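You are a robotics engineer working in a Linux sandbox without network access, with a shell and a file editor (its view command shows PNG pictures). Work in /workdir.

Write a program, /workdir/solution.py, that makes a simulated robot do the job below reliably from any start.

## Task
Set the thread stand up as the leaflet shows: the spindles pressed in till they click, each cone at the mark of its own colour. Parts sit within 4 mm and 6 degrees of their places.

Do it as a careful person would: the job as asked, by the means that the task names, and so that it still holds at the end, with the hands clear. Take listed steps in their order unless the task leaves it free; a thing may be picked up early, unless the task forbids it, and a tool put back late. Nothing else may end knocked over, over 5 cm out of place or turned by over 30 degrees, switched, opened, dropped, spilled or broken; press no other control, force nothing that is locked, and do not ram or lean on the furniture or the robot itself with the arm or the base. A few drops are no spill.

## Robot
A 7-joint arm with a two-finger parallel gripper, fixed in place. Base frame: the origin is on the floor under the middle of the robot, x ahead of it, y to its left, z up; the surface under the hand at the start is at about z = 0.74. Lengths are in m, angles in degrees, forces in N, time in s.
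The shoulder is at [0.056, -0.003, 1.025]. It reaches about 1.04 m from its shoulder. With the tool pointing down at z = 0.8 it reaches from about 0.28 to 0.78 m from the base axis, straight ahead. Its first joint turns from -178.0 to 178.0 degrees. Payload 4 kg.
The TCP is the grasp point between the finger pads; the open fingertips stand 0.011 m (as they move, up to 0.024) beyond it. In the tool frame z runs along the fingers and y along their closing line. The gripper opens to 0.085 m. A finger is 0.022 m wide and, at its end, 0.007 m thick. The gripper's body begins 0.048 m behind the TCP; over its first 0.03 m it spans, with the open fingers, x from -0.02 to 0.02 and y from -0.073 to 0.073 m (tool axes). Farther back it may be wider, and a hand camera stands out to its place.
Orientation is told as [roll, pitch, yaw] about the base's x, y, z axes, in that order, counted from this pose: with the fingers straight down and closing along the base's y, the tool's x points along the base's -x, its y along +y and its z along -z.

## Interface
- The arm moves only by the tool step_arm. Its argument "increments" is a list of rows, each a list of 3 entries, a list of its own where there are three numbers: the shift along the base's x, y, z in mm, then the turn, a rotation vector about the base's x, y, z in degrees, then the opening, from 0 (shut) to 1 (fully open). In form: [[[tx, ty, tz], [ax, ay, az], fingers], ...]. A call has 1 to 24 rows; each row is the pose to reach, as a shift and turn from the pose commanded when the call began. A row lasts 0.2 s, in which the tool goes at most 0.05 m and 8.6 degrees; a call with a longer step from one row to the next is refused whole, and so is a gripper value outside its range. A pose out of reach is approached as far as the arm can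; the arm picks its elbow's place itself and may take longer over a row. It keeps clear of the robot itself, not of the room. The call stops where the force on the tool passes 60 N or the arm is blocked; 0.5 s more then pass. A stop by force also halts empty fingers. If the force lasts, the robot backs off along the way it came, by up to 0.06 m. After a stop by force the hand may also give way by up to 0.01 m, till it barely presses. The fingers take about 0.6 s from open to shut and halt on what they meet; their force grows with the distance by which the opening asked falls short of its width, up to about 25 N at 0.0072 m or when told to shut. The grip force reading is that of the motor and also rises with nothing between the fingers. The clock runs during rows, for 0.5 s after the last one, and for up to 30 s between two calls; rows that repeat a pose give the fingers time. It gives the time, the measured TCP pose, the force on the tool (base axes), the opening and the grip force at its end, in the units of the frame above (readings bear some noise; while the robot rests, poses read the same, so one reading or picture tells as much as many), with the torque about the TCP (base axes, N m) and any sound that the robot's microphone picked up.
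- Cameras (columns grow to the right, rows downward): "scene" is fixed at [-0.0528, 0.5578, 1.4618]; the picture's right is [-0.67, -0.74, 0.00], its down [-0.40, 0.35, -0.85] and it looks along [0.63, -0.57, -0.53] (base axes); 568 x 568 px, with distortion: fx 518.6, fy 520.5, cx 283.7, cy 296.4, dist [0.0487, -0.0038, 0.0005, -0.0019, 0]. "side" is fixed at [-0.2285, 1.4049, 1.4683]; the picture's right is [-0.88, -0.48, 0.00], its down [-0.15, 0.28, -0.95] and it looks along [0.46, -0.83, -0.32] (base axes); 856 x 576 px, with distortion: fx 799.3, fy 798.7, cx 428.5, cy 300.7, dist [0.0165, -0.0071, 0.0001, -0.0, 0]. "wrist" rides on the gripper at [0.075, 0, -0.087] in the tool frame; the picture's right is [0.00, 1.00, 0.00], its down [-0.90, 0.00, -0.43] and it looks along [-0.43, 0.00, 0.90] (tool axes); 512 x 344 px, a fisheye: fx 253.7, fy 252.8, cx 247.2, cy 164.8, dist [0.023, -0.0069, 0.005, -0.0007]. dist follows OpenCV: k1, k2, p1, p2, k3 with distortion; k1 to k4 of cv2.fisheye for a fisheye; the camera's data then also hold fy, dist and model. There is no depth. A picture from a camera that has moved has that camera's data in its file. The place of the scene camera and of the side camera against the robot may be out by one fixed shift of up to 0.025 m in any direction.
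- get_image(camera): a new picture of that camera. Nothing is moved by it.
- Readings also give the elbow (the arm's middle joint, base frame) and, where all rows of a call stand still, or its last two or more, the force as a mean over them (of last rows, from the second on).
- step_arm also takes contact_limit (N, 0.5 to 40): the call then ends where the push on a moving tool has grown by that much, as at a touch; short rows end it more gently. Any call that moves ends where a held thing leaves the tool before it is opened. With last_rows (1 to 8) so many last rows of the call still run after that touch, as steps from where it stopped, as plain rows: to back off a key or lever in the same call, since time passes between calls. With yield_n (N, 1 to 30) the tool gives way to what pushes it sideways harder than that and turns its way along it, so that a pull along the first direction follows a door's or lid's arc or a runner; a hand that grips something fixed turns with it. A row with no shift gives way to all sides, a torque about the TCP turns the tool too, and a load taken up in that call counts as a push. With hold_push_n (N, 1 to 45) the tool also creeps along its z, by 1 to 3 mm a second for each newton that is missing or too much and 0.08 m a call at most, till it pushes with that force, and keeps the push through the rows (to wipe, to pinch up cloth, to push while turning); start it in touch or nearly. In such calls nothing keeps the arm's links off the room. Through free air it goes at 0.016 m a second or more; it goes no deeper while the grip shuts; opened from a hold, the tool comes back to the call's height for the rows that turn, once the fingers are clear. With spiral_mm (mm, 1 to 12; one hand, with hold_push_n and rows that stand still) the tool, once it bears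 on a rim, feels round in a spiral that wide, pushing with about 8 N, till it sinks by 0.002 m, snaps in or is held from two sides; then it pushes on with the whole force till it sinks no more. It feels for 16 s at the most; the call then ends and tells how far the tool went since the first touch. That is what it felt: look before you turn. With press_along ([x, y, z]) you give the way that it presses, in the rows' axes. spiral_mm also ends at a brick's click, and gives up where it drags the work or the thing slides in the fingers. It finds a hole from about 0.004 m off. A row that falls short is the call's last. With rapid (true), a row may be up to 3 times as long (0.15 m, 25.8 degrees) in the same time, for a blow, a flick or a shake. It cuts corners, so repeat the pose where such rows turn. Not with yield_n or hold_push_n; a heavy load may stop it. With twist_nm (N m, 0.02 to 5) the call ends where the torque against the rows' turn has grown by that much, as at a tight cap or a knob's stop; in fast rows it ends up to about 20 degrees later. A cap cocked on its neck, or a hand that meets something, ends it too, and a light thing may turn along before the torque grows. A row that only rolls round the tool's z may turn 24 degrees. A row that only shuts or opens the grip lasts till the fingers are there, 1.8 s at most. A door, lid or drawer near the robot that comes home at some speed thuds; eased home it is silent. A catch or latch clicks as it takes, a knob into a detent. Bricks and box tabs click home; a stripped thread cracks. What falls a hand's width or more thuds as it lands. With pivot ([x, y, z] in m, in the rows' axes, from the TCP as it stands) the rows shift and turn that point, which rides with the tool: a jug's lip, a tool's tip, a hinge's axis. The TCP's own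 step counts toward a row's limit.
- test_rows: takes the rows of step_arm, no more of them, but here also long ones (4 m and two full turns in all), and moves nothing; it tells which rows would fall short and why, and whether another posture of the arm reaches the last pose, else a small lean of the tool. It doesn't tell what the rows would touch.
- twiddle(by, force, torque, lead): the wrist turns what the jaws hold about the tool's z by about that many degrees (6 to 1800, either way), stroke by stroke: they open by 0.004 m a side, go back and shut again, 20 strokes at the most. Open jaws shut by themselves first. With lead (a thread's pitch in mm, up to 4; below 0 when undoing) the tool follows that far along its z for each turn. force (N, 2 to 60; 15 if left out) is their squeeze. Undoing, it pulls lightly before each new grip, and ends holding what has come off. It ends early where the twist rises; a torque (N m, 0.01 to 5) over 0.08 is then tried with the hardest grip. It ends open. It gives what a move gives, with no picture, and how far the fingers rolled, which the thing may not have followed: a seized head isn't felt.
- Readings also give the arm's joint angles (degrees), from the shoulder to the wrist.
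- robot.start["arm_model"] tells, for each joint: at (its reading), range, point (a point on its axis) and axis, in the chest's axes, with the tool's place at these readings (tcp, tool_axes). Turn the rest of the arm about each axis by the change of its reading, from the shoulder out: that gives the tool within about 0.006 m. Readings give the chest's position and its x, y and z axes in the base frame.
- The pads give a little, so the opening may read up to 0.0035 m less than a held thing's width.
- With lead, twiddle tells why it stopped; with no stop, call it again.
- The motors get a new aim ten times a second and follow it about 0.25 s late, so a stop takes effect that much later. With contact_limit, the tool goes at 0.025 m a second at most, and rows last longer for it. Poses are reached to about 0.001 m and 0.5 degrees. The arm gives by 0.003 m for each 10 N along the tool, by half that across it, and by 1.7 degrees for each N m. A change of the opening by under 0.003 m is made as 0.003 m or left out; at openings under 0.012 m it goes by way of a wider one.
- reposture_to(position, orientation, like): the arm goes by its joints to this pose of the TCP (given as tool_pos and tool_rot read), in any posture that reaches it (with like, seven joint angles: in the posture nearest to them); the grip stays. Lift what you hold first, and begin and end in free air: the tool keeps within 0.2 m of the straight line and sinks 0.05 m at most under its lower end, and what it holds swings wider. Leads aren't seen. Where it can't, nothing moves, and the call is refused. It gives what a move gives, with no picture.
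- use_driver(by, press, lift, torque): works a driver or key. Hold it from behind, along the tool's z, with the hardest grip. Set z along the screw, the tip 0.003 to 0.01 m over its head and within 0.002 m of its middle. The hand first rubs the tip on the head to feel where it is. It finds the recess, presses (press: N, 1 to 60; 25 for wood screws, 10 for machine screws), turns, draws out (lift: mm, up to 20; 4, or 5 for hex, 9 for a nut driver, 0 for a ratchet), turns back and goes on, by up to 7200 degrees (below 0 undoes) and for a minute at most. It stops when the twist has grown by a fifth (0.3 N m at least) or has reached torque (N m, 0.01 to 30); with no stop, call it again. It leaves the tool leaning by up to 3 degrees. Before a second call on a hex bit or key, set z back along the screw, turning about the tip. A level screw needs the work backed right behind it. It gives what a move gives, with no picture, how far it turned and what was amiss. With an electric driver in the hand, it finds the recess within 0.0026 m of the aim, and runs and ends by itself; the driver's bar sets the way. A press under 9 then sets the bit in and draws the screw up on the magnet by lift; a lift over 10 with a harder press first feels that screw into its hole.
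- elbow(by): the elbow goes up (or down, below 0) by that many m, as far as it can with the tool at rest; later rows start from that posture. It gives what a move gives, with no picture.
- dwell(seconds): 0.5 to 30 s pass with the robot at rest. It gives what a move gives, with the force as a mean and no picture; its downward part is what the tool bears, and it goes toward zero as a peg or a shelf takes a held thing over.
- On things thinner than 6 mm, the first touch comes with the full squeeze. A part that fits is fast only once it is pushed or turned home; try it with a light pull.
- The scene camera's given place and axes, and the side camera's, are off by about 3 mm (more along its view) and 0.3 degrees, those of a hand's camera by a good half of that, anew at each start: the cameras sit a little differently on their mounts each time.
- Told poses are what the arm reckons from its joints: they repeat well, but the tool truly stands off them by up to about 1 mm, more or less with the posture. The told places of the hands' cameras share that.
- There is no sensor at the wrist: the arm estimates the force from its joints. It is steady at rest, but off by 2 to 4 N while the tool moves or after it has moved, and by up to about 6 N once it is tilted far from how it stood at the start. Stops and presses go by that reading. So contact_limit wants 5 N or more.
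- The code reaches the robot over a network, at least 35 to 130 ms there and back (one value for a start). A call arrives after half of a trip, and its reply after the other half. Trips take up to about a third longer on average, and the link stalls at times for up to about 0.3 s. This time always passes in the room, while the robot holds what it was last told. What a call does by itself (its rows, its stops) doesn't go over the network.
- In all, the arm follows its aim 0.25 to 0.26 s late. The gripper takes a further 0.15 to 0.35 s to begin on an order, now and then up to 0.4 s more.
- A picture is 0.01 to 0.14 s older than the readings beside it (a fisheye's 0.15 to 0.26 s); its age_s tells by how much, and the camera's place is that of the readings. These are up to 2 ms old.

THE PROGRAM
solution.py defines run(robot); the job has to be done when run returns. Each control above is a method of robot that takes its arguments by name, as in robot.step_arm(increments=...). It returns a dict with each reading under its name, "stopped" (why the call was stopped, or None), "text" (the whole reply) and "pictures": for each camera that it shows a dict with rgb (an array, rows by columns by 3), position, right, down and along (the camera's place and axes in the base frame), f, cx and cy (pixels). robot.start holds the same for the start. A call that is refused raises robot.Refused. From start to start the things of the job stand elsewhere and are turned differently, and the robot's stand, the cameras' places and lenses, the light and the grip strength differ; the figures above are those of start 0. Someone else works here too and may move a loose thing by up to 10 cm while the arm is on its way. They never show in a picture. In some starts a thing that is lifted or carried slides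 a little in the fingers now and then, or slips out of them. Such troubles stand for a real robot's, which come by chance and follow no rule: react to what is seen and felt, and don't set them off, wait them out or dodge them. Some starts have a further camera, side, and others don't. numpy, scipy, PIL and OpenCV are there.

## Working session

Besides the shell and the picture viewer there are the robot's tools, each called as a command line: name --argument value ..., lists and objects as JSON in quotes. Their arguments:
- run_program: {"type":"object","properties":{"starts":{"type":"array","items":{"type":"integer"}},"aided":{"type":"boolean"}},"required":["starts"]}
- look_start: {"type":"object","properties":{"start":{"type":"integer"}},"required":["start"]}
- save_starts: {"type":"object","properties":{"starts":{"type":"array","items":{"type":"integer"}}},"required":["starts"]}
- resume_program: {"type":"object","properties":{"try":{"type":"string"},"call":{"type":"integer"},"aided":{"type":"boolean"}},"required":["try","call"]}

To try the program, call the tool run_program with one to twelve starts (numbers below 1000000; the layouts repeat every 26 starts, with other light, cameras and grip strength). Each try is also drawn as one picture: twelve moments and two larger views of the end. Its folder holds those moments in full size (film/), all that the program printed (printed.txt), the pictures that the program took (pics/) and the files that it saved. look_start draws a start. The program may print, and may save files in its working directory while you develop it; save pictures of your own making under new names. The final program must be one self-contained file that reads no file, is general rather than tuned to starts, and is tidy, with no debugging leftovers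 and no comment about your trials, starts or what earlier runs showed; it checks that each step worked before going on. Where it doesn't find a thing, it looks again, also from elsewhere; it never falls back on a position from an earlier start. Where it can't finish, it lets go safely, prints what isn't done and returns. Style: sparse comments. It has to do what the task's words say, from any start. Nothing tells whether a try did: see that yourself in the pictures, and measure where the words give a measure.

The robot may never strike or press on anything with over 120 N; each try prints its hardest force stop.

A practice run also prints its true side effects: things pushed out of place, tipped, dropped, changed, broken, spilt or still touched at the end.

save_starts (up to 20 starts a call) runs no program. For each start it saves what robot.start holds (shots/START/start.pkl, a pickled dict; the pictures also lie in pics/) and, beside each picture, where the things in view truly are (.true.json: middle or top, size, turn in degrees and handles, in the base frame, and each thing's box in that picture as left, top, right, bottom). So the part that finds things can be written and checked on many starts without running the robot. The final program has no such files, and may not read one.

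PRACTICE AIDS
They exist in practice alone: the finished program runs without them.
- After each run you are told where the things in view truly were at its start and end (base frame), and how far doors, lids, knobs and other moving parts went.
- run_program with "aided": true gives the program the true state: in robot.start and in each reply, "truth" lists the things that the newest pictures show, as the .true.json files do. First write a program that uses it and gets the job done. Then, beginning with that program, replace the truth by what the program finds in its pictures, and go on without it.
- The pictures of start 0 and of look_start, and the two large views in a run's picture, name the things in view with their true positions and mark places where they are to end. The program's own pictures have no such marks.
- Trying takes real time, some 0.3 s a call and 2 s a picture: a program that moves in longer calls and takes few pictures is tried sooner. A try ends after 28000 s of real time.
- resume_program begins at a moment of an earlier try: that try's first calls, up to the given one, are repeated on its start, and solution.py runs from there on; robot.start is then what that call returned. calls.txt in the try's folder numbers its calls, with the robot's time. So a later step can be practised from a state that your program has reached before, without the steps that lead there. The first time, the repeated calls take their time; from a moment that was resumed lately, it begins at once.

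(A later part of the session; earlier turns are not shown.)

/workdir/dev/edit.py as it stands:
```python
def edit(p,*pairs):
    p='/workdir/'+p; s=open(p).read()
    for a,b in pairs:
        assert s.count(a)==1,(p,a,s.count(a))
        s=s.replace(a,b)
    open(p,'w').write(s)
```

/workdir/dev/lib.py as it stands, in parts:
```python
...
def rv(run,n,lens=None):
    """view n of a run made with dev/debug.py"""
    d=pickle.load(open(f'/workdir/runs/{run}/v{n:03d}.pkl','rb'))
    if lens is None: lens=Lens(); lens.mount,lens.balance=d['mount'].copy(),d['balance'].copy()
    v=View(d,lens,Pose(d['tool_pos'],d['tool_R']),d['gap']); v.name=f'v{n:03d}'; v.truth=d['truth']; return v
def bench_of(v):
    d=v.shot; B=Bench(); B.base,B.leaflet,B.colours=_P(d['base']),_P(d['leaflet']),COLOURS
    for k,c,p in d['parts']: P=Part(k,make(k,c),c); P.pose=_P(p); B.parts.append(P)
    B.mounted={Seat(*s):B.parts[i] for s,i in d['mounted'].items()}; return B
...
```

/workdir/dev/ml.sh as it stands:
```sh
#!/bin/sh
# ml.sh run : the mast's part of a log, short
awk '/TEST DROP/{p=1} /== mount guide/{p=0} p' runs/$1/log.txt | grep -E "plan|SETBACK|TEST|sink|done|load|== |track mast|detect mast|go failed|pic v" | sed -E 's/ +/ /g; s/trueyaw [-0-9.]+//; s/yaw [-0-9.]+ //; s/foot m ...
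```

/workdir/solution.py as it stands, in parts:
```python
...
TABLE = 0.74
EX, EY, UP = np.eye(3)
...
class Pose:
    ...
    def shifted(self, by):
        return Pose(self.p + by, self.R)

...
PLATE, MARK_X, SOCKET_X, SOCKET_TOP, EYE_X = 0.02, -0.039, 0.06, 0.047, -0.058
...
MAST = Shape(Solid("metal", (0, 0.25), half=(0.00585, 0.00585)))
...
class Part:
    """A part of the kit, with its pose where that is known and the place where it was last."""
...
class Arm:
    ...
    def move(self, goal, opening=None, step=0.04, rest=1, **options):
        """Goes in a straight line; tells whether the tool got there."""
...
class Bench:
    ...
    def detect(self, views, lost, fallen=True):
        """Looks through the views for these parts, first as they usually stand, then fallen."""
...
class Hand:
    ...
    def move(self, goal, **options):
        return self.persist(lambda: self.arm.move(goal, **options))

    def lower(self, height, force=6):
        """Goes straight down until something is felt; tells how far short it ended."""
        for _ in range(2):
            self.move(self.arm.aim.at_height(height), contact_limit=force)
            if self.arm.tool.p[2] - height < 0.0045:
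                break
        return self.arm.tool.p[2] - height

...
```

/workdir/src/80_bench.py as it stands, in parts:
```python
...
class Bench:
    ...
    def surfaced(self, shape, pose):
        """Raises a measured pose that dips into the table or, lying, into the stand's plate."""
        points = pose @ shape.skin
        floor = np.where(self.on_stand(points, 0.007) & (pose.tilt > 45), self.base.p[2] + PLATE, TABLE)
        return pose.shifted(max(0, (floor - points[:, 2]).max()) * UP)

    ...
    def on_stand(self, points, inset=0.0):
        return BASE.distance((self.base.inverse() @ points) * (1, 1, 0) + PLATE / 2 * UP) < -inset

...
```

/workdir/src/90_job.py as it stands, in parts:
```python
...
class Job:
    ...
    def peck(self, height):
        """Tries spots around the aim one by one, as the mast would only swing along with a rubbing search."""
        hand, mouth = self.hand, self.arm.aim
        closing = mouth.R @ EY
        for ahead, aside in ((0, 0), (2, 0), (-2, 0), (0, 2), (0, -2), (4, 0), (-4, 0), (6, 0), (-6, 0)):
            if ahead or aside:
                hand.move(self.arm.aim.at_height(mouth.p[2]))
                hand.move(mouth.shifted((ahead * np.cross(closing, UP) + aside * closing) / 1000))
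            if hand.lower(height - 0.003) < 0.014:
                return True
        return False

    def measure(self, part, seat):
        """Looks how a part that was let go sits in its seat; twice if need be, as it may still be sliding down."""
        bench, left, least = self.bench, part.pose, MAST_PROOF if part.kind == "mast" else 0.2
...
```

run_program --starts '[390,391,393,395,397,400,401,403]' --aided true

```text
start 390: the program ran to its end; ended at 955 s after 586 calls; force stops 0; side effects: none; picture: runs/033_start390/film.png
truly, at the start (base frame, m): guide mast middle [0.652, -0.425, 0.871], turned -89.0 degrees; thread guide middle [0.663, -0.533, 0.758], turned -140.0 degrees; felt pad middle [0.547, 0.269, 0.758], turned -102.0 degrees; cone holder middle [0.644, 0.385, 0.762], turned 13.0 degrees; teal thread cone middle [0.716, 0.152, 0.8], turned -102.0 degrees; felt pad middle [0.53, 0.191, 0.758], turned -102.0 degrees; cone holder middle [0.695, 0.323, 0.762], turned -122.0 degrees; pink thread cone middle [0.699, 0.073, 0.8], turned -102.0 degrees; felt pad middle [0.514, 0.113, 0.758], turned -102.0 degrees; cone holder middle [0.541, 0.038, 0.762], turned -43.0 degrees; yellow thread cone middle [0.733, 0.23, 0.8], turned -102.0 degrees; spool spindle middle [0.492, -0.417, 0.793], turned -89.0 degrees; spool spindle middle [0.493, -0.487, 0.793], turned -89.0 degrees; spool spindle middle [0.495, -0.557, 0.793], turned -89.0 degrees; thread stand base middle [0.628, -0.15, 0.763], turned -90.0 degrees; cone tray middle [0.633, 0.169, 0.752], turned -102.0 degrees
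truly, at the end (base frame, m): guide mast middle [0.671, -0.15, 0.885], turned 90.0 degrees; thread guide middle [0.64, -0.15, 1.003], turned -90.0 degrees; felt pad middle [0.614, -0.05, 0.763], turned -132.0 degrees; cone holder middle [0.615, -0.05, 0.788], turned -48.0 degrees; teal thread cone middle [0.614, -0.049, 0.82], turned -102.0 degrees; felt pad middle [0.613, -0.15, 0.763], turned -142.0 degrees; cone holder middle [0.614, -0.15, 0.788], turned 178.0 degrees; pink thread cone middle [0.615, -0.15, 0.82], turned -122.0 degrees; felt pad middle [0.613, -0.25, 0.763], turned 169.0 degrees; cone holder middle [0.614, -0.251, 0.788], turned -83.0 degrees; yellow thread cone middle [0.613, -0.25, 0.82], turned -142.0 degrees; spool spindle middle [0.614, -0.05, 0.793], turned -49.0 degrees; spool spindle middle [0.614, -0.15, 0.793], turned -59.0 degrees; spool spindle middle [0.614, -0.25, 0.793], turned -59.0 degrees; thread stand base middle [0.628, -0.15, 0.763], turned -90.0 degrees
Trying again: the holder is not where it was seen.
Trying again: the mast slipped from the fingers.
cycle 1 t 786.4 at 674.5,-150.3,885.0 tilt 0.1 yaw 0.6 ERR 0.5,-0.3,0.0 truetilt 180 trueyaw 180.0
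Trying again: the mast slipped from the fingers.
cycle 2 t 883.8 at 673.1,-150.5,885.5 tilt 0.2 yaw -0.1 ERR -0.9,-0.5,0.5 truetilt 180 trueyaw 180.0
The thread stand is set up.
t 954.8 pics 175 cpu 197 {'press': 1, 'search': 4, 'testdrop': 2, 'park': 1}

start 391: the program ran to its end; ended at 923 s after 585 calls; force stops 0; side effects: none; picture: runs/033_start391/film.png
truly, at the start (base frame, m): guide mast middle [0.66, -0.434, 0.871], turned -94.0 degrees; thread guide middle [0.568, -0.488, 0.758], turned -94.0 degrees; felt pad middle [0.547, 0.269, 0.758], turned -102.0 degrees; cone holder middle [0.683, 0.322, 0.762], turned -142.0 degrees; teal thread cone middle [0.719, 0.201, 0.8], turned -13.0 degrees; felt pad middle [0.53, 0.191, 0.758], turned -102.0 degrees; cone holder middle [0.636, 0.202, 0.768], turned 127.0 degrees; pink thread cone middle [0.69, 0.089, 0.8], turned 61.0 degrees; felt pad middle [0.514, 0.113, 0.758], turned -102.0 degrees; cone holder middle [0.506, 0.008, 0.762], turned 15.0 degrees; yellow thread cone middle [0.792, 0.294, 0.794], turned -17.0 degrees; spool spindle middle [0.501, -0.414, 0.793], turned -94.0 degrees; spool spindle middle [0.497, -0.484, 0.793], turned -94.0 degrees; spool spindle middle [0.493, -0.554, 0.793], turned -94.0 degrees
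truly, at the end (base frame, m): guide mast middle [0.671, -0.15, 0.885], turned 180.0 degrees; thread guide middle [0.64, -0.15, 1.003], turned -90.0 degrees; felt pad middle [0.614, -0.05, 0.763], turned -132.0 degrees; cone holder middle [0.614, -0.051, 0.788], turned -171.0 degrees; teal thread cone middle [0.614, -0.05, 0.82], turned -32.0 degrees; felt pad middle [0.614, -0.15, 0.763], turned -142.0 degrees; cone holder middle [0.614, -0.151, 0.788], turned 93.0 degrees; pink thread cone middle [0.614, -0.151, 0.82], turned 32.0 degrees; felt pad middle [0.613, -0.25, 0.763], turned -149.0 degrees; cone holder middle [0.614, -0.251, 0.788], turned -36.0 degrees; yellow thread cone middle [0.614, -0.25, 0.82], turned -67.0 degrees; spool spindle middle [0.614, -0.05, 0.793], turned -54.0 degrees; spool spindle middle [0.614, -0.15, 0.793], turned -69.0 degrees; spool spindle middle [0.614, -0.25, 0.793], turned -64.0 degrees; thread stand base middle [0.628, -0.15, 0.763], turned -90.0 degrees
Trying again: the pink cone slipped from the fingers.
Trying again: the mast slipped from the fingers.
cycle 1 t 745.5 at 671.8,-150.4,885.5 tilt 0.1 yaw -2.8 ERR -2.2,-0.4,0.5 truetilt 180 trueyaw 0.0
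Trying again: the mast slipped from the fingers.
cycle 2 t 838.4 at 675.3,-150.5,883.9 tilt 0.2 yaw -0.7 ERR 1.3,-0.5,-1.1 truetilt 180 trueyaw 270.0
Trying again: the guide slipped from the fingers.
The thread stand is set up.
t 922.9 pics 183 cpu 207 {'spiral': 1, 'press': 1, 'search': 5, 'testdrop': 2, 'park': 1}

start 393: the program ran to its end; ended at 862 s after 527 calls; force stops 0; side effects: none; picture: runs/033_start393/film.png
truly, at the start (base frame, m): guide mast middle [0.664, -0.391, 0.871], turned -82.0 degrees; thread guide middle [0.585, -0.464, 0.758], turned -82.0 degrees; felt pad middle [0.547, 0.319, 0.758], turned -102.0 degrees; cone holder middle [0.664, 0.4, 0.762], turned -88.0 degrees; teal thread cone middle [0.716, 0.202, 0.8], turned -102.0 degrees; felt pad middle [0.53, 0.241, 0.758], turned -102.0 degrees; cone holder middle [0.601, 0.25, 0.768], turned -14.0 degrees; pink thread cone middle [0.617, 0.162, 0.8], turned -16.0 degrees; felt pad middle [0.514, 0.163, 0.758], turned -102.0 degrees; cone holder middle [0.513, 0.082, 0.762], turned 153.0 degrees; yellow thread cone middle [0.739, 0.275, 0.8], turned 128.0 degrees; spool spindle middle [0.504, -0.405, 0.793], turned -82.0 degrees; spool spindle middle [0.514, -0.474, 0.793], turned -82.0 degrees; spool spindle middle [0.524, -0.543, 0.793], turned -82.0 degrees; thread stand base middle [0.628, -0.1, 0.763], turned -90.0 degrees
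truly, at the end (base frame, m): guide mast middle [0.671, -0.1, 0.885], turned 90.0 degrees; thread guide middle [0.64, -0.1, 1.003], turned -90.0 degrees; felt pad middle [0.614, 0.0, 0.763], turned -160.0 degrees; cone holder middle [0.615, 0.0, 0.788], turned -127.0 degrees; teal thread cone middle [0.614, 0.0, 0.82], turned -102.0 degrees; felt pad middle [0.613, -0.1, 0.763], turned -141.0 degrees; cone holder middle [0.615, -0.1, 0.788], turned -64.0 degrees; pink thread cone middle [0.615, -0.101, 0.82], turned -46.0 degrees; felt pad middle [0.614, -0.2, 0.763], turned -167.0 degrees; cone holder middle [0.614, -0.201, 0.788], turned 103.0 degrees; yellow thread cone middle [0.615, -0.2, 0.82], turned 88.0 degrees; spool spindle middle [0.614, 0.0, 0.793], turned -41.0 degrees; spool spindle middle [0.614, -0.1, 0.793], turned -51.0 degrees; spool spindle middle [0.614, -0.2, 0.793], turned -51.0 degrees; thread stand base middle [0.628, -0.1, 0.763], turned -90.0 degrees
Trying again: the mast slipped from the fingers.
cycle 1 t 717.4 at 673.8,-100.2,884.3 tilt 0.1 yaw -1.3 ERR -0.2,-0.2,-0.7 truetilt 180 trueyaw 0.0
Trying again: the mast slipped from the fingers.
cycle 2 t 810.6 at 674.7,-100.5,883.8 tilt 0.2 yaw -0.7 ERR 0.7,-0.5,-1.2 truetilt 0 trueyaw 180.0
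The thread stand is set up.
t 861.4 pics 166 cpu 193 {'testdrop': 2, 'search': 3, 'park': 1}

start 395: the program ran to its end; ended at 914 s after 547 calls; force stops 0; side effects: none; picture: runs/033_start395/film.png
truly, at the start (base frame, m): guide mast middle [0.677, -0.403, 0.871], turned -89.0 degrees; thread guide middle [0.59, -0.464, 0.758], turned -89.0 degrees; felt pad middle [0.547, 0.319, 0.758], turned -102.0 degrees; cone holder middle [0.637, 0.324, 0.768], turned -111.0 degrees; teal thread cone middle [0.61, 0.171, 0.8], turned 160.0 degrees; felt pad middle [0.53, 0.241, 0.758], turned -102.0 degrees; cone holder middle [0.608, 0.411, 0.762], turned -87.0 degrees; pink thread cone middle [0.705, 0.115, 0.8], turned -141.0 degrees; felt pad middle [0.514, 0.163, 0.758], turned -102.0 degrees; cone holder middle [0.502, 0.086, 0.762], turned 26.0 degrees; yellow thread cone middle [0.77, 0.26, 0.8], turned 34.0 degrees; spool spindle middle [0.517, -0.395, 0.793], turned -89.0 degrees; spool spindle middle [0.518, -0.465, 0.793], turned -89.0 degrees; spool spindle middle [0.519, -0.535, 0.793], turned -89.0 degrees; cone tray middle [0.633, 0.219, 0.752], turned -102.0 degrees; thread stand base middle [0.628, -0.1, 0.763], turned -90.0 degrees
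truly, at the end (base frame, m): guide mast middle [0.671, -0.1, 0.885], turned 0.0 degrees; thread guide middle [0.64, -0.101, 1.002], turned -90.0 degrees; felt pad middle [0.614, 0.0, 0.763], turned -133.0 degrees; cone holder middle [0.615, -0.1, 0.788], turned -151.0 degrees; teal thread cone middle [0.614, 0.0, 0.82], turned 160.0 degrees; felt pad middle [0.614, -0.1, 0.763], turned -123.0 degrees; cone holder middle [0.614, 0.0, 0.788], turned -126.0 degrees; pink thread cone middle [0.614, -0.1, 0.82], turned -161.0 degrees; felt pad middle [0.613, -0.2, 0.763], turned -152.0 degrees; cone holder middle [0.614, -0.2, 0.788], turned -15.0 degrees; yellow thread cone middle [0.614, -0.2, 0.82], turned 4.0 degrees; spool spindle middle [0.614, 0.0, 0.793], turned -50.0 degrees; spool spindle middle [0.614, -0.1, 0.793], turned -60.0 degrees; spool spindle middle [0.614, -0.2, 0.793], turned -61.0 degrees; thread stand base middle [0.628, -0.1, 0.763], turned -90.0 degrees
Trying again: the mast slipped from the fingers.
cycle 1 t 664.8 at 674.2,-100.6,884.7 tilt 0.1 yaw -1.8 ERR 0.2,-0.6,-0.3 truetilt 180 trueyaw 270.0
Trying again: the mast slipped from the fingers.
cycle 2 t 862.8 at 675.1,-101.4,885.2 tilt 0.1 yaw -0.8 ERR 1.1,-1.4,0.2 truetilt 0 trueyaw 90.0
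The thread stand is set up.
t 913.6 pics 167 cpu 201 {'press': 1, 'spiral': 1, 'testdrop': 2, 'search': 3, 'park': 1}

start 397: the program ran to its end; ended at 1127 s after 627 calls; force stops 0; side effects: none; picture: runs/033_start397/film.png
truly, at the start (base frame, m): guide mast middle [0.661, -0.356, 0.871], turned -81.0 degrees; thread guide middle [0.583, -0.429, 0.758], turned -81.0 degrees; felt pad middle [0.547, 0.319, 0.758], turned -102.0 degrees; cone holder middle [0.627, 0.274, 0.768], turned -66.0 degrees; teal thread cone middle [0.716, 0.202, 0.8], turned -102.0 degrees; felt pad middle [0.53, 0.241, 0.758], turned -102.0 degrees; cone holder middle [0.611, 0.395, 0.762], turned 92.0 degrees; pink thread cone middle [0.614, 0.125, 0.8], turned 6.0 degrees; felt pad middle [0.514, 0.163, 0.758], turned -102.0 degrees; cone holder middle [0.495, 0.01, 0.762], turned 44.0 degrees; yellow thread cone middle [0.733, 0.28, 0.8], turned -102.0 degrees; spool spindle middle [0.501, -0.371, 0.793], turned -81.0 degrees; spool spindle middle [0.512, -0.44, 0.793], turned -81.0 degrees; spool spindle middle [0.522, -0.509, 0.793], turned -81.0 degrees; thread stand base middle [0.628, -0.1, 0.763], turned -90.0 degrees; spindle tray middle [0.611, -0.425, 0.76], turned -81.0 degrees
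truly, at the end (base frame, m): guide mast middle [0.671, -0.1, 0.885], turned 0.0 degrees; thread guide middle [0.64, -0.1, 1.003], turned -90.0 degrees; felt pad middle [0.614, -0.001, 0.763], turned -132.0 degrees; cone holder middle [0.614, -0.1, 0.788], turned -105.0 degrees; teal thread cone middle [0.614, -0.001, 0.82], turned -102.0 degrees; felt pad middle [0.613, -0.1, 0.763], turned -142.0 degrees; cone holder middle [0.615, 0.0, 0.788], turned 53.0 degrees; pink thread cone middle [0.614, -0.1, 0.82], turned -24.0 degrees; felt pad middle [0.614, -0.201, 0.763], turned -152.0 degrees; cone holder middle [0.614, -0.201, 0.788], turned 7.0 degrees; yellow thread cone middle [0.614, -0.2, 0.82], turned -142.0 degrees; spool spindle middle [0.614, 0.0, 0.793], turned -41.0 degrees; spool spindle middle [0.614, -0.1, 0.793], turned -51.0 degrees; spool spindle middle [0.614, -0.2, 0.793], turned -51.0 degrees; thread stand base middle [0.628, -0.1, 0.763], turned -90.0 degrees
Trying again: the mast slipped from the fingers.
cycle 1 t 873.6 at 675.2,-102.1,884.1 tilt 0.1 yaw -1.0 ERR 1.2,-2.1,-0.9 truetilt 0 trueyaw 0.0
Trying again: the mast slipped from the fingers.
Trying again: the way down to the mast is blocked.
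cycle 2 t 1074.3 at 675.1,-102.0,883.6 tilt 0.4 yaw -1.2 ERR 1.1,-2.0,-1.4 truetilt 180 trueyaw 90.0
The thread stand is set up.
t 1127.0 pics 187 cpu 262 {'press': 2, 'testdrop': 2, 'search': 4, 'park': 2}

start 400: the program ran to its end; ended at 958 s after 588 calls; force stops 0; side effects: none; picture: runs/033_start400/film.png
truly, at the start (base frame, m): guide mast middle [0.645, -0.365, 0.871], turned -77.0 degrees; thread guide middle [0.573, -0.443, 0.758], turned -77.0 degrees; felt pad middle [0.547, 0.319, 0.758], turned -102.0 degrees; cone holder middle [0.61, 0.433, 0.762], turned 83.0 degrees; teal thread cone middle [0.716, 0.202, 0.8], turned -102.0 degrees; felt pad middle [0.53, 0.241, 0.758], turned -102.0 degrees; cone holder middle [0.676, 0.269, 0.768], turned 136.0 degrees; pink thread cone middle [0.699, 0.123, 0.8], turned -102.0 degrees; felt pad middle [0.514, 0.163, 0.758], turned -102.0 degrees; cone holder middle [0.475, -0.038, 0.762], turned -96.0 degrees; yellow thread cone middle [0.733, 0.28, 0.8], turned -102.0 degrees; spool spindle middle [0.487, -0.392, 0.793], turned -77.0 degrees; spool spindle middle [0.503, -0.46, 0.793], turned -77.0 degrees; spool spindle middle [0.519, -0.528, 0.793], turned -77.0 degrees; cone tray middle [0.633, 0.219, 0.752], turned -102.0 degrees; thread stand base middle [0.628, -0.1, 0.763], turned -90.0 degrees
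truly, at the end (base frame, m): guide mast middle [0.671, -0.1, 0.885], turned -90.0 degrees; thread guide middle [0.64, -0.1, 1.003], turned -90.0 degrees; felt pad middle [0.613, 0.0, 0.763], turned -131.0 degrees; cone holder middle [0.614, 0.001, 0.788], turned 44.0 degrees; teal thread cone middle [0.614, 0.0, 0.82], turned -132.0 degrees; felt pad middle [0.614, -0.1, 0.763], turned -142.0 degrees; cone holder middle [0.614, -0.1, 0.788], turned 147.0 degrees; pink thread cone middle [0.614, -0.1, 0.82], turned -131.0 degrees; felt pad middle [0.613, -0.2, 0.763], turned -153.0 degrees; cone holder middle [0.614, -0.2, 0.788], turned -105.0 degrees; yellow thread cone middle [0.614, -0.199, 0.82], turned -145.0 degrees; spool spindle middle [0.614, 0.0, 0.793], turned -27.0 degrees; spool spindle middle [0.614, -0.1, 0.793], turned -47.0 degrees; spool spindle middle [0.614, -0.2, 0.793], turned -47.0 degrees; thread stand base middle [0.628, -0.1, 0.763], turned -90.0 degrees
Trying again: the pink cone slipped from the fingers.
Trying again: the mast slipped from the fingers.
cycle 1 t 800.8 at 674.4,-100.6,884.9 tilt 0.2 yaw -0.3 ERR 0.4,-0.6,-0.1 truetilt 180 trueyaw 270.0
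Trying again: the mast slipped from the fingers.
cycle 2 t 906.7 at 674.3,-100.1,885.4 tilt 0.3 yaw -0.9 ERR 0.3,-0.1,0.4 truetilt 0 trueyaw 0.0
The thread stand is set up.
t 957.5 pics 176 cpu 194 {'press': 2, 'search': 4, 'testdrop': 2, 'park': 1}

start 401: the program ran to its end; ended at 911 s after 563 calls; force stops 0; side effects: none; picture: runs/033_start401/film.png
truly, at the start (base frame, m): guide mast middle [0.69, -0.351, 0.871], turned -97.0 degrees; thread guide middle [0.595, -0.4, 0.758], turned -97.0 degrees; felt pad middle [0.547, 0.369, 0.758], turned -102.0 degrees; cone holder middle [0.531, 0.48, 0.762], turned 109.0 degrees; teal thread cone middle [0.716, 0.252, 0.8], turned -102.0 degrees; felt pad middle [0.53, 0.291, 0.758], turned -102.0 degrees; cone holder middle [0.617, 0.477, 0.762], turned -13.0 degrees; pink thread cone middle [0.699, 0.173, 0.8], turned -102.0 degrees; felt pad middle [0.514, 0.213, 0.758], turned -102.0 degrees; cone holder middle [0.602, 0.194, 0.768], turned -102.0 degrees; yellow thread cone middle [0.733, 0.33, 0.8], turned -102.0 degrees; spool spindle middle [0.532, -0.322, 0.793], turned -97.0 degrees; spool spindle middle [0.524, -0.391, 0.793], turned -97.0 degrees; spool spindle middle [0.516, -0.461, 0.793], turned -97.0 degrees; thread stand base middle [0.628, -0.05, 0.763], turned -90.0 degrees; cone tray middle [0.633, 0.269, 0.752], turned -102.0 degrees
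truly, at the end (base frame, m): guide mast middle [0.671, -0.05, 0.885], turned -90.0 degrees; thread guide middle [0.64, -0.05, 1.002], turned -90.0 degrees; felt pad middle [0.614, 0.05, 0.763], turned -150.0 degrees; cone holder middle [0.614, 0.049, 0.788], turned 68.0 degrees; teal thread cone middle [0.614, 0.05, 0.82], turned -112.0 degrees; felt pad middle [0.614, -0.05, 0.763], turned -142.0 degrees; cone holder middle [0.614, -0.05, 0.788], turned -63.0 degrees; pink thread cone middle [0.614, -0.051, 0.82], turned -121.0 degrees; felt pad middle [0.613, -0.15, 0.763], turned -142.0 degrees; cone holder middle [0.613, -0.151, 0.788], turned -133.0 degrees; yellow thread cone middle [0.614, -0.15, 0.82], turned -142.0 degrees; spool spindle middle [0.614, 0.05, 0.793], turned -56.0 degrees; spool spindle middle [0.614, -0.05, 0.793], turned -58.0 degrees; spool spindle middle [0.614, -0.15, 0.793], turned -67.0 degrees; thread stand base middle [0.628, -0.05, 0.763], turned -90.0 degrees
Trying again: the mast slipped from the fingers.
cycle 1 t 731.2 at 674.5,-50.0,884.6 tilt 0.1 yaw -0.7 ERR 0.5,0.0,-0.4 truetilt 0 trueyaw -90.0
Trying again: the mast slipped from the fingers.
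cycle 2 t 832.2 at 675.1,-49.6,885.6 tilt 0.1 yaw -0.2 ERR 1.1,0.4,0.6 truetilt 0 trueyaw 0.0
Trying again: the guide slipped from the fingers.
The thread stand is set up.
t 910.7 pics 177 cpu 218 {'spiral': 1, 'testdrop': 2, 'search': 4, 'park': 1}

start 403: the program ran to its end; ended at 1155 s after 698 calls; force stops 0; side effects: none; picture: runs/033_start403/film.png
truly, at the start (base frame, m): guide mast middle [0.677, -0.392, 0.871], turned -83.0 degrees; thread guide middle [0.597, -0.462, 0.758], turned -83.0 degrees; felt pad middle [0.547, 0.32, 0.758], turned -102.0 degrees; cone holder middle [0.513, 0.413, 0.762], turned -37.0 degrees; teal thread cone middle [0.716, 0.202, 0.8], turned -102.0 degrees; felt pad middle [0.53, 0.241, 0.758], turned -102.0 degrees; cone holder middle [0.649, 0.298, 0.768], turned 58.0 degrees; pink thread cone middle [0.699, 0.124, 0.8], turned -102.0 degrees; felt pad middle [0.514, 0.163, 0.758], turned -102.0 degrees; cone holder middle [0.395, 0.085, 0.762], turned -15.0 degrees; yellow thread cone middle [0.733, 0.28, 0.8], turned -102.0 degrees; spool spindle middle [0.517, -0.401, 0.793], turned -83.0 degrees; spool spindle middle [0.526, -0.47, 0.793], turned -83.0 degrees; spool spindle middle [0.534, -0.54, 0.793], turned -83.0 degrees; thread stand base middle [0.628, -0.1, 0.763], turned -90.0 degrees; cone tray middle [0.633, 0.22, 0.752], turned -102.0 degrees
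truly, at the end (base frame, m): guide mast middle [0.671, -0.1, 0.885], turned -180.0 degrees; thread guide middle [0.64, -0.1, 1.003], turned -90.0 degrees; felt pad middle [0.613, 0.0, 0.763], turned -144.0 degrees; cone holder middle [0.615, 0.0, 0.788], turned -88.0 degrees; teal thread cone middle [0.614, 0.0, 0.82], turned -102.0 degrees; felt pad middle [0.614, -0.1, 0.763], turned -154.0 degrees; cone holder middle [0.614, -0.1, 0.788], turned 18.0 degrees; pink thread cone middle [0.615, -0.099, 0.82], turned -132.0 degrees; felt pad middle [0.613, -0.2, 0.763], turned -152.0 degrees; cone holder middle [0.614, -0.2, 0.788], turned -85.0 degrees; yellow thread cone middle [0.614, -0.2, 0.82], turned -162.0 degrees; spool spindle middle [0.614, 0.0, 0.793], turned -28.0 degrees; spool spindle middle [0.614, -0.1, 0.793], turned -53.0 degrees; spool spindle middle [0.614, -0.2, 0.793], turned -53.0 degrees; thread stand base middle [0.628, -0.1, 0.763], turned -90.0 degrees
Trying again: the yellow cone slipped from the fingers.
Trying again: the mast slipped from the fingers.
cycle 1 t 835.0 at 673.8,-100.8,886.3 tilt 0.2 yaw -1.6 ERR -0.2,-0.8,1.3 truetilt 0 trueyaw 90.0
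Trying again: the mast slipped from the fingers.
Trying again: the fingers missed the mast.
Trying again: the fingers missed the mast.
Trying again: the fingers missed the mast.
Trying again: the fingers missed the mast.
Trying again: the fingers missed the mast.
Trying again: the mast does not sit right.
cycle 2 t 1095.3 at 674.9,-101.2,885.8 tilt 0.3 yaw -0.8 ERR 0.9,-1.2,0.8 truetilt 0 trueyaw -90.0
The thread stand is set up.
t 1154.7 pics 217 cpu 277 {'search': 5, 'testdrop': 2, 'room': 1}
```

```bash
cd /workdir; cp -r src /tmp/src_v2b; dev/ml.sh 033_start403 170 | awk '/TEST DROP/{n++} n>=2' | head -70
```

```text
v160 !! TEST DROP mast 659.1,-349.7,1031.1
v161  load False sup 0.50 mv 0.2,-0.5,-0.2 at 647.1,-340.9,975.9 tilt 8.5 ERR -143.9,-26.9,229.9 truetilt 90  foot 631.8,-330.4,852.3
v161 !! SETBACK the mast slipped from the fingers call 503
v161 == search mast call 503
  go failed x1
v164  detect mast at 762.4,-300.4,765.0 tilt 89.3 head 154 ERR -28.6,13.6,19.0 truetilt 90 
v164 == mount mast ('mast', None) try 1 t 868.1 call 510
v164  plan mast lean 55 h 0.125 open 0.036 at 762.4,-300.4,765.0 tilt 89.3 head 154 ERR -28.6,13.6,19.0 truetilt 90 
v166  track mast proof 0.74 by 0.70,0.84 at 762.4,-299.8,748.6 tilt 89.7 head 153 ERR -28.6,14.2,2.6 truetilt 90  
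v167  track mast proof 0.74 by 0.53,0.76,0.79 at 761.7,-299.4,754.8 tilt 86.1 head 153 ERR -29.3,14.6,8.8 truetilt 90  
v167 !! SETBACK the fingers missed the mast call 523
v167 == mount mast ('mast', None) try 2 t 903.9 call 524
v167  plan mast lean 50 h 0.125 open 0.036 at 761.7,-299.4,760.0 tilt 86.1 head 153 ERR -29.3,14.6,14.0 truetilt 90 
v169  track mast proof 0.79 by 0.77,0.84 at 761.8,-299.5,746.0 tilt 89.3 head 153 ERR -29.2,14.5,-0.0 truetilt 90  
v169  plan mast lean 55 h 0.125 open 0.036 at 761.8,-299.5,766.5 tilt 89.3 head 153 ERR -29.2,14.5,20.5 truetilt 90 
v171  track mast proof 0.76 by 0.74,0.81 at 760.6,-298.8,749.2 tilt 89.5 head 153 ERR -30.4,15.2,3.2 truetilt 90  
v172  track mast proof 0.77 by 0.65,0.80,0.77 at 760.2,-298.6,752.9 tilt 87.4 head 153 ERR -30.8,15.4,6.9 truetilt 90  
v172 !! SETBACK the fingers missed the mast call 539
v172 == mount mast ('mast', None) try 3 t 924.8 call 540
v172  plan mast lean 55 h 0.125 open 0.036 at 760.2,-298.6,762.7 tilt 87.4 head 153 ERR -30.8,15.4,16.7 truetilt 90 
v174  track mast proof 0.77 by 0.75,0.83 at 760.0,-298.5,747.7 tilt 90.1 head 153 ERR -31.0,15.5,1.7 truetilt 90  
v175  track mast proof 0.67 by 0.55,0.68,0.70 at 758.9,-297.8,754.9 tilt 85.4 head 153 ERR -32.1,16.2,8.9 truetilt 90  
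v175 !! SETBACK the fingers missed the mast call 550
v175 == mount mast ('mast', None) try 4 t 939.7 call 551
v175  plan mast lean 50 h 0.125 open 0.026999999999999996 at 758.9,-297.8,758.6 tilt 85.4 head 153 ERR -32.1,16.2,12.6 truetilt 90 
v177  track mast proof 0.81 by 0.81,0.82 at 760.1,-293.9,749.1 tilt 89.9 head 152 ERR -33.9,17.1,3.1 truetilt 90  
v177  plan mast lean 55 h 0.125 open 0.026999999999999996 at 760.1,-293.9,767.8 tilt 89.9 head 152 ERR -33.9,17.1,21.8 truetilt 90 
v179  track mast proof 0.76 by 0.75,0.78 at 759.4,-293.7,747.4 tilt 89.1 head 152 ERR -34.6,17.3,1.4 truetilt 90  
v180  track mast proof 0.74 by 0.50,0.76,0.80 at 758.9,-293.4,753.8 tilt 85.5 head 152 ERR -35.1,17.6,7.8 truetilt 90  
v180 !! SETBACK the fingers missed the mast call 569
v180 == mount mast ('mast', None) try 5 t 966.6 call 570
v180  plan mast lean 50 h 0.125 open 0.026999999999999996 at 758.9,-293.4,759.9 tilt 85.5 head 152 ERR -35.1,17.6,13.9 truetilt 90 
v182  track mast proof 0.82 by 0.80,0.87 at 759.2,-293.8,749.2 tilt 90.0 head 152 ERR -34.8,17.2,3.2 truetilt 90  
v182  plan mast lean 55 h 0.125 open 0.026999999999999996 at 759.2,-293.8,767.9 tilt 90.0 head 152 ERR -34.8,17.2,21.9 truetilt 90 
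v184  track mast proof 0.78 by 0.77,0.81 at 759.5,-294.3,749.9 tilt 90.3 head 152 ERR -34.5,16.7,3.9 truetilt 90  
v185  track mast proof 0.68 by 0.58,0.69,0.72 at 758.8,-293.7,754.4 tilt 86.6 head 152 ERR -35.2,17.3,8.4 truetilt 90  
v185 !! SETBACK the fingers missed the mast call 586
v185 == mount mast ('mast', None) try 6 t 986.6 call 587
v185  plan mast lean 55 h 0.125 open 0.026999999999999996 at 758.8,-293.7,761.9 tilt 86.6 head 152 ERR -35.2,17.3,15.9 truetilt 90 
v187  track mast proof 0.82 by 0.81,0.84 at 759.4,-293.8,748.2 tilt 89.8 head 152 ERR -34.6,17.2,2.2 truetilt 90  
v188  track mast proof 0.64 by 0.48,0.66,0.68 at 758.5,-293.0,754.2 tilt 85.3 head 152 ERR -35.5,18.0,8.2 truetilt 90  
v189  load True sup 0.62 mv 0.0,0.0,0.0 at 758.8,-293.6,809.7 tilt 89.8 head 152 ERR -35.2,17.4,13.7 truetilt 90  foot 869.3,-352.0,809.3
v190  load True sup 0.62 mv 0.0,0.0,0.0 at 675.0,-100.1,939.5 tilt 0.1 ERR -11.0,-2.1,27.5 truetilt 178  foot 675.0,-99.9,814.5
v191  load True sup 0.57 mv 0.0,0.0,0.0 at 675.2,-100.4,920.4 tilt 0.2 ERR -10.8,-1.4,8.4 truetilt 178  foot 675.0,-100.1,795.4
v191  sink from entry 674.5,-100.3,789.1
v191  sink True short -5.1
v193  track mast proof 0.16 by 0.24,0.13 at 676.8,-99.4,887.8 tilt 1.0 ERR -88.2,134.6,141.8 truetilt 90  LOST
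v193  track mast proof 0.13 by 0.20,0.11 at 679.6,-99.3,877.8 tilt 4.7 ERR -85.4,134.7,131.8 truetilt 90  LOST
v195  track mast proof 0.09 by 0.10,0.08 at 674.1,-104.1,887.2 tilt 0.6 ERR -90.9,129.9,141.2 truetilt 90  LOST
v195  track mast proof 0.15 by 0.20,0.13 at 684.4,-81.0,877.5 tilt 12.1 head 167 ERR -80.6,153.0,131.5 truetilt 90  LOST
v195 !! SETBACK the mast does not sit right call 621
v195 == search mast call 621
  go failed x1
v198  detect mast at 765.3,-236.1,747.0 tilt 89.8 head 101 ERR 0.3,-2.1,1.0 truetilt 90 
v198 == mount mast ('mast', None) try 7 t 1047.3 call 628
v198  plan mast lean 40 h 0.18 open 0.026999999999999996 at 765.3,-236.1,747.0 tilt 89.8 head 101 ERR 0.3,-2.1,1.0 truetilt 90 
v200  track mast proof 0.84 by 0.89,0.83 at 765.5,-234.9,751.1 tilt 88.9 head 101 ERR 0.5,-0.9,5.1 truetilt 90  
v201  track mast proof 0.81 by 0.85,0.81,0.78 at 765.6,-234.7,750.1 tilt 89.5 head 101 ERR 0.6,-0.7,4.1 truetilt 90  
v202  load True sup 0.81 mv 0.0,0.0,0.0 at 765.1,-234.2,798.9 tilt 89.1 head 101 ERR 1.1,-0.2,3.9 truetilt 90  foot 789.7,-356.7,796.9
v203  load True sup 0.81 mv 0.0,0.0,0.0 at 674.4,-100.5,939.2 tilt 0.2 ERR -0.6,-1.5,2.2 truetilt 1  foot 674.4,-101.0,814.2
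v204  load True sup 0.75 mv 0.0,0.0,0.0 at 675.0,-101.1,920.1 tilt 0.2 ERR -1.0,-1.1,2.1 truetilt 1  foot 675.0,-101.6,795.1
v204  sink from entry 674.7,-100.8,789.1
v204  sink True short -0.1
v206  track mast proof 0.59 by 0.73,0.54 at 674.9,-101.2,885.8 tilt 0.3 ERR 0.9,-1.2,0.8 truetilt 0  
v206  done Seat(kind='mast', slot=None) True clicked False
```

```bash
cd /workdir && grep -n -B14 "fingers missed the mast" runs/033_start403/log.txt | cut -c1-190 | head -64
```

```text
763-      #512 t883 repo 632.9,-299.6,1014.1 r -15,-12,32 F 0,-1,-2 gap 36.6    dq 2
764-      #513 t886 repo 671.1,-317.5,960.3 r -24,2,70 F -0,-0,0 gap 36.6    dq 1
765-      #514 t889 repo 704.1,-328.1,909.1 r -20,21,108 F -2,0,1 gap 36.3    dq 1
766-      #515 t892 repo 732.8,-330.0,859.4 r 0,34,154 F -2,-0,-1 gap 36.3    dq 0
767-    pic v165 #516
768-      #517 t895 repo 750.2,-294.5,834.6 r 0,34,154 F -0,0,-1 gap 36.6    dq 2
769-    pic v166 #518
770-  track mast proof 0.74 by 0.70,0.84 len 291,525 at 762.4,-299.8,748.6 tilt 89.7 yaw 148.0 head 153 ERR -28.6,14.2,2.6 truetilt 90 trueyaw -26.0 
771-      #519 t896 step 750.7,-294.1,837.3 r -0,35,153 F -1,-0,-1 gap 36.3    
772-      #520 t899 step 750.5,-293.6,782.8 r -0,35,153 F -1,1,-0 gap 36.6 {'contact_limit': 8}   
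773-    pic v167 #521
774-  track mast proof 0.74 by 0.53,0.76,0.79 len 272,515,481 at 761.7,-299.4,754.8 tilt 86.1 yaw 153.1 head 153 ERR -29.3,14.6,8.8 truetilt 90 trueyaw -26.0 
775-      #522 t901 step 750.6,-293.7,783.2 r -0,35,153 F -1,1,-0 gap 0.0    
776-      #523 t902 step 750.5,-293.8,783.1 r -0,35,153 F -1,1,-0 gap 35.9    
777:!! SETBACK the fingers missed the mast call 523
--
786-  track mast proof 0.79 by 0.77,0.84 len 267,510 at 761.8,-299.5,746.0 tilt 89.3 yaw 150.9 head 153 ERR -29.2,14.5,-0.0 truetilt 90 trueyaw -26.0 
787- plan mast lean 55 h 0.125 open 0.036 at 761.8,-299.5,766.5 tilt 89.3 yaw 150.9 head 153 ERR -29.2,14.5,20.5 truetilt 90 trueyaw -26.0
788-      #530 t910 step 753.2,-294.8,822.5 r -0,36,154 F -2,-1,-0 gap 35.9    
789-      #531 t913 repo 731.9,-329.3,860.6 r 0,34,153 F -0,0,-1 gap 35.9    dq 1
790-    pic v170 #532
791-      #533 t916 repo 750.0,-293.1,836.3 r 0,34,153 F -0,-0,1 gap 35.9    dq 3
792-    pic v171 #534
793-  track mast proof 0.76 by 0.74,0.81 len 290,523 at 760.6,-298.8,749.2 tilt 89.5 yaw 152.9 head 153 ERR -30.4,15.2,3.2 truetilt 90 trueyaw -26.0 
794-      #535 t917 step 748.7,-292.8,837.0 r 0,34,153 F -1,-1,1 gap 35.9    
795-      #536 t920 step 748.4,-292.9,782.6 r 0,34,154 F -2,-1,-0 gap 35.9 {'contact_limit': 8}   
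796-    pic v172 #537
797-  track mast proof 0.77 by 0.65,0.80,0.77 len 281,521,500 at 760.2,-298.6,752.9 tilt 87.4 yaw 153.0 head 153 ERR -30.8,15.4,6.9 truetilt 90 trueyaw -26.0 
798-      #538 t922 step 748.5,-292.9,782.9 r 0,34,154 F -2,-1,0 gap 0.0    
799-      #539 t923 step 748.5,-292.9,782.8 r 0,34,154 F -2,-1,0 gap 35.9    
800:!! SETBACK the fingers missed the mast call 539
--
802-== mount mast ('mast', None) try 3 t 924.8 call 540
803- plan mast lean 55 h 0.125 open 0.036 at 760.2,-298.6,762.7 tilt 87.4 yaw 153.0 head 153 ERR -30.8,15.4,16.7 truetilt 90 trueyaw -26.0
804-      #541 t926 step 748.3,-292.8,822.3 r 0,34,153 F -2,-0,-1 gap 35.9    
805-      #542 t930 repo 733.4,-329.9,852.9 r 0,33,154 F -1,-0,-1 gap 35.9    dq 0
806-    pic v173 #543
807-      #544 t931 step 750.9,-294.1,828.5 r 0,32,154 F -1,-2,0 gap 35.9    
808-    pic v174 #545
809-  track mast proof 0.77 by 0.75,0.83 len 302,537 at 760.0,-298.5,747.7 tilt 90.1 yaw -11.2 head 153 ERR -31.0,15.5,1.7 truetilt 90 trueyaw -26.0 
810-      #546 t932 step 750.7,-294.2,834.0 r -0,35,153 F -0,-2,-1 gap 35.9    
811-      #547 t935 step 750.1,-293.9,779.5 r -0,35,153 F -1,-1,1 gap 35.9 {'contact_limit': 8}   
812-    pic v175 #548
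813-  track mast proof 0.67 by 0.55,0.68,0.70 len 281,526,482 at 758.9,-297.8,754.9 tilt 85.4 yaw 152.9 head 153 ERR -32.1,16.2,8.9 truetilt 90 trueyaw -26.0 
814-      #549 t937 step 750.1,-293.8,780.0 r -0,35,153 F -2,0,1 gap 0.0    
815-      #550 t938 step 750.1,-293.8,779.1 r -0,35,153 F -2,-0,1 gap 35.9    
816:!! SETBACK the fingers missed the mast call 550
--
828- plan mast lean 55 h 0.125 open 0.026999999999999996 at 760.1,-293.9,767.8 tilt 89.9 yaw -166.2 head 152 ERR -33.9,17.1,21.8 truetilt 90 trueyaw -27.0
829-      #559 t951 step 751.9,-293.7,819.8 r -0,35,153 F -1,-1,-0 gap 26.6    
830-      #560 t954 repo 728.3,-322.9,864.3 r 0,35,152 F 1,1,0 gap 26.6    dq 1
831-    pic v178 #561
832-      #562 t957 repo 747.0,-287.1,838.3 r 0,35,152 F -1,0,-0 gap 26.6    dq 4
833-    pic v179 #563
834-  track mast proof 0.76 by 0.75,0.78 len 279,520 at 759.4,-293.7,747.4 tilt 89.1 yaw 151.3 head 152 ERR -34.6,17.3,1.4 truetilt 90 trueyaw -27.0 
835-      #564 t958 step 746.3,-286.9,837.0 r -0,34,152 F -2,-1,-0 gap 26.6    
836-      #565 t961 step 746.2,-287.1,782.9 r -0,34,152 F -2,-1,0 gap 26.6 {'contact_limit': 8}   
837-    pic v180 #566
838-  track mast proof 0.74 by 0.50,0.76,0.80 len 277,522,496 at 758.9,-293.4,753.8 tilt 85.5 yaw 152.0 head 152 ERR -35.1,17.6,7.8 truetilt 90 trueyaw -27.0 
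839-      #567 t962 step 747.9,-286.9,783.6 r -0,34,152 F -2,-1,0 gap 26.6    
840-      #568 t964 step 747.8,-286.9,783.5 r -0,34,152 F -2,-1,0 gap 0.0    
841-      #569 t965 step 747.8,-286.9,783.5 r -0,34,152 F -2,-1,-0 gap 26.6    
842:!! SETBACK the fingers missed the mast call 569
--
```

```bash
cd /workdir && for r in runs/033_*; do awk '/TEST DROP/{p=1} /== mount guide/{p=0} p' $r/log.txt | grep -B1 -E "^ sink (True|False)" | grep -v "^--" | sed -E 's/.*contact_limit.: [0-9]+\}//' | paste - - | cut -c1-110 | sed "s#^#${r##*start} #"; done
python3 - <<'EOF'
exec(open('/workdir/dev/edit.py').read())
edit('src/80_bench.py',
("""        points = pose @ shape.skin
        floor = np.where(self.on_stand(points, 0.007) & (pose.tilt > 45), self.base.p[2] + PLATE, TABLE)
""","""        points, borne = pose @ shape.skin, pose.tilt > 45 and self.on_stand(pose @ shape.middle)
        floor = np.where(borne & self.on_stand(points, 0.007), self.base.p[2] + PLATE, TABLE)
"""),
("""dips into the table or, lying, into the stand's plate.""","""dips into the table, or into the stand's plate that it lies on."""))
edit('src/90_job.py',
("""            if hand.lower(height - 0.003) < 0.014:
                return True
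""","""            if hand.lower(height - 0.003) < 0.014:
                if hand.by_feel and not self.arm.stopped:
                    # it may be held nearer to its foot than thought, and still hang over the socket
                    return not hand.move(self.arm.aim.shifted(-0.009 * UP), contact_limit=6)
                return True
"""))
EOF
dev/build.sh final; awk 'length>128' solution.py | wc -l; awk '{if(length>m)m=length}END{print m}' solution.py; grep -n "#" solution.py | cut -c1-150; python3 -m pyflakes solution.py 2>&1 | head; grep -nE "open\(|pickle|truth|print\(" solution.py
```

```text
390    	 sink True short -2.4
390    	 sink True short 0.4
391   stopped in row 2: the force on the tool changed by as much as was aske 	 sink True short 1.4
391   stopped in row 2: the force on the tool changed by as much as was aske 	 sink True short 0.8
393    	 sink True short -2.5
393    	 sink True short -1.3
395    	 sink True short -0.1
395   stopped in row 2: the force on the tool changed by as much as was aske 	 sink True short -1.2
397   stopped in row 2: the force on the tool changed by as much as was aske 	 sink True short -0.7
397   stopped in row 2: the force on the tool changed by as much as was aske 	 sink True short 5.7
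400    	 sink True short -3.5
400   stopped in row 2: the force on the tool changed by as much as was aske 	 sink True short 2.2
401   stopped in row 2: the force on the tool changed by as much as was aske 	 sink True short 0.3
401   stopped in row 2: the force on the tool changed by as much as was aske 	 sink True short -0.4
403   stopped in row 2: the force on the tool changed by as much as was aske 	 sink True short 1.6
403    	 sink True short -5.1
403   stopped in row 2: the force on the tool changed by as much as was aske 	 sink True short -0.1
1910 solution.py
0
128
368:# the sides of a lying rod mirror the table, so only its upper face or the glint along it shows well
373:# seen from the fingers, the mast's foot is lighter than the hole under it and its top end darker than what lies beyond
927:# heights: where on its axis a part is gripped; bite: how far the fingertips pass that point; lean: of the hand to that axis
948:        # the fingertips have to go right down beside a pad; on a peg it has room for them below it
969:            # off its middle, the mast's weight turns it in the fingers
973:            # in a tight spot the fingers open only as far as they must
991:        # only straight over the ends may the hand be as near to things as it is there
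1036:    # the camera must not see a pad edge-on
1056:        # let go while it stands aslant on its eyes, an overturned guide drops right way up
1122:# heights of a part's foot over the table where it enters its seat and where it is home, and how far it may stand proud
1127:# in whose edges a lost part is easily seen
1129:# a mast that leans away from the camera half looks like an upright one, and so do the leaflet's lines
1279:        # a tray's rim looks like a fallen rod, but it did so at the outset too
1626:        # the racks are known only roughly, so at need the hand feels its way down beside them
1782:                    # it may be held nearer to its foot than thought, and still hang over the socket
python3.13: No module named pyflakes
1883:                print(f"Trying again: {hitch}.")
1907:        print(f"Giving up: {hitch}.")
1910:    print("Not done: " + ", ".join(undone) + "." if undone else "The thread stand is set up.")
```

```bash
cd /workdir && python3 - <<'EOF'
import ast,collections
t=ast.parse(open('solution.py').read()); used=collections.Counter()
for n in ast.walk(t):
    if isinstance(n,ast.Name) and isinstance(n.ctx,ast.Load): used[n.id]+=1
    if isinstance(n,ast.Attribute) and isinstance(n.ctx,ast.Load): used[n.attr]+=1
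defs={n.name for n in ast.walk(t) if isinstance(n,(ast.FunctionDef,ast.ClassDef))}|{n.id for n in ast.walk(t) if isinstance(n,ast.Name) and isinstance(n.ctx,ast.Store)}|{n.attr for n in ast.walk(t) if isinstance(n,ast.Attribute) and isinstance(n.ctx,ast.Store)}
print('unused:',sorted(d for d in defs if not used[d] and not d.startswith('_')))
EOF
cat > /tmp/t79.py <<'EOF'
exec(open('/workdir/dev/lib.py').read())
V=[rv('033_start403',n) for n in (162,163,164)]; B=bench_of(V[-1]); P=[p for p in B.parts if p.kind=='mast'][0]; P.pose=None; P.tries=1
B.detect(V,[P]); print(P.middle*1e3,P.pose.tilt); B.detect([],[Part('mast',MAST)]); print('ok')
EOF
python3 /tmp/t79.py; cp solution.py dev/final_v2.py; cp -r src /tmp/src_v2
```

```text
unused: []
[ 762.37 -300.41  747.3 ] 89.33370478382514
ok
```

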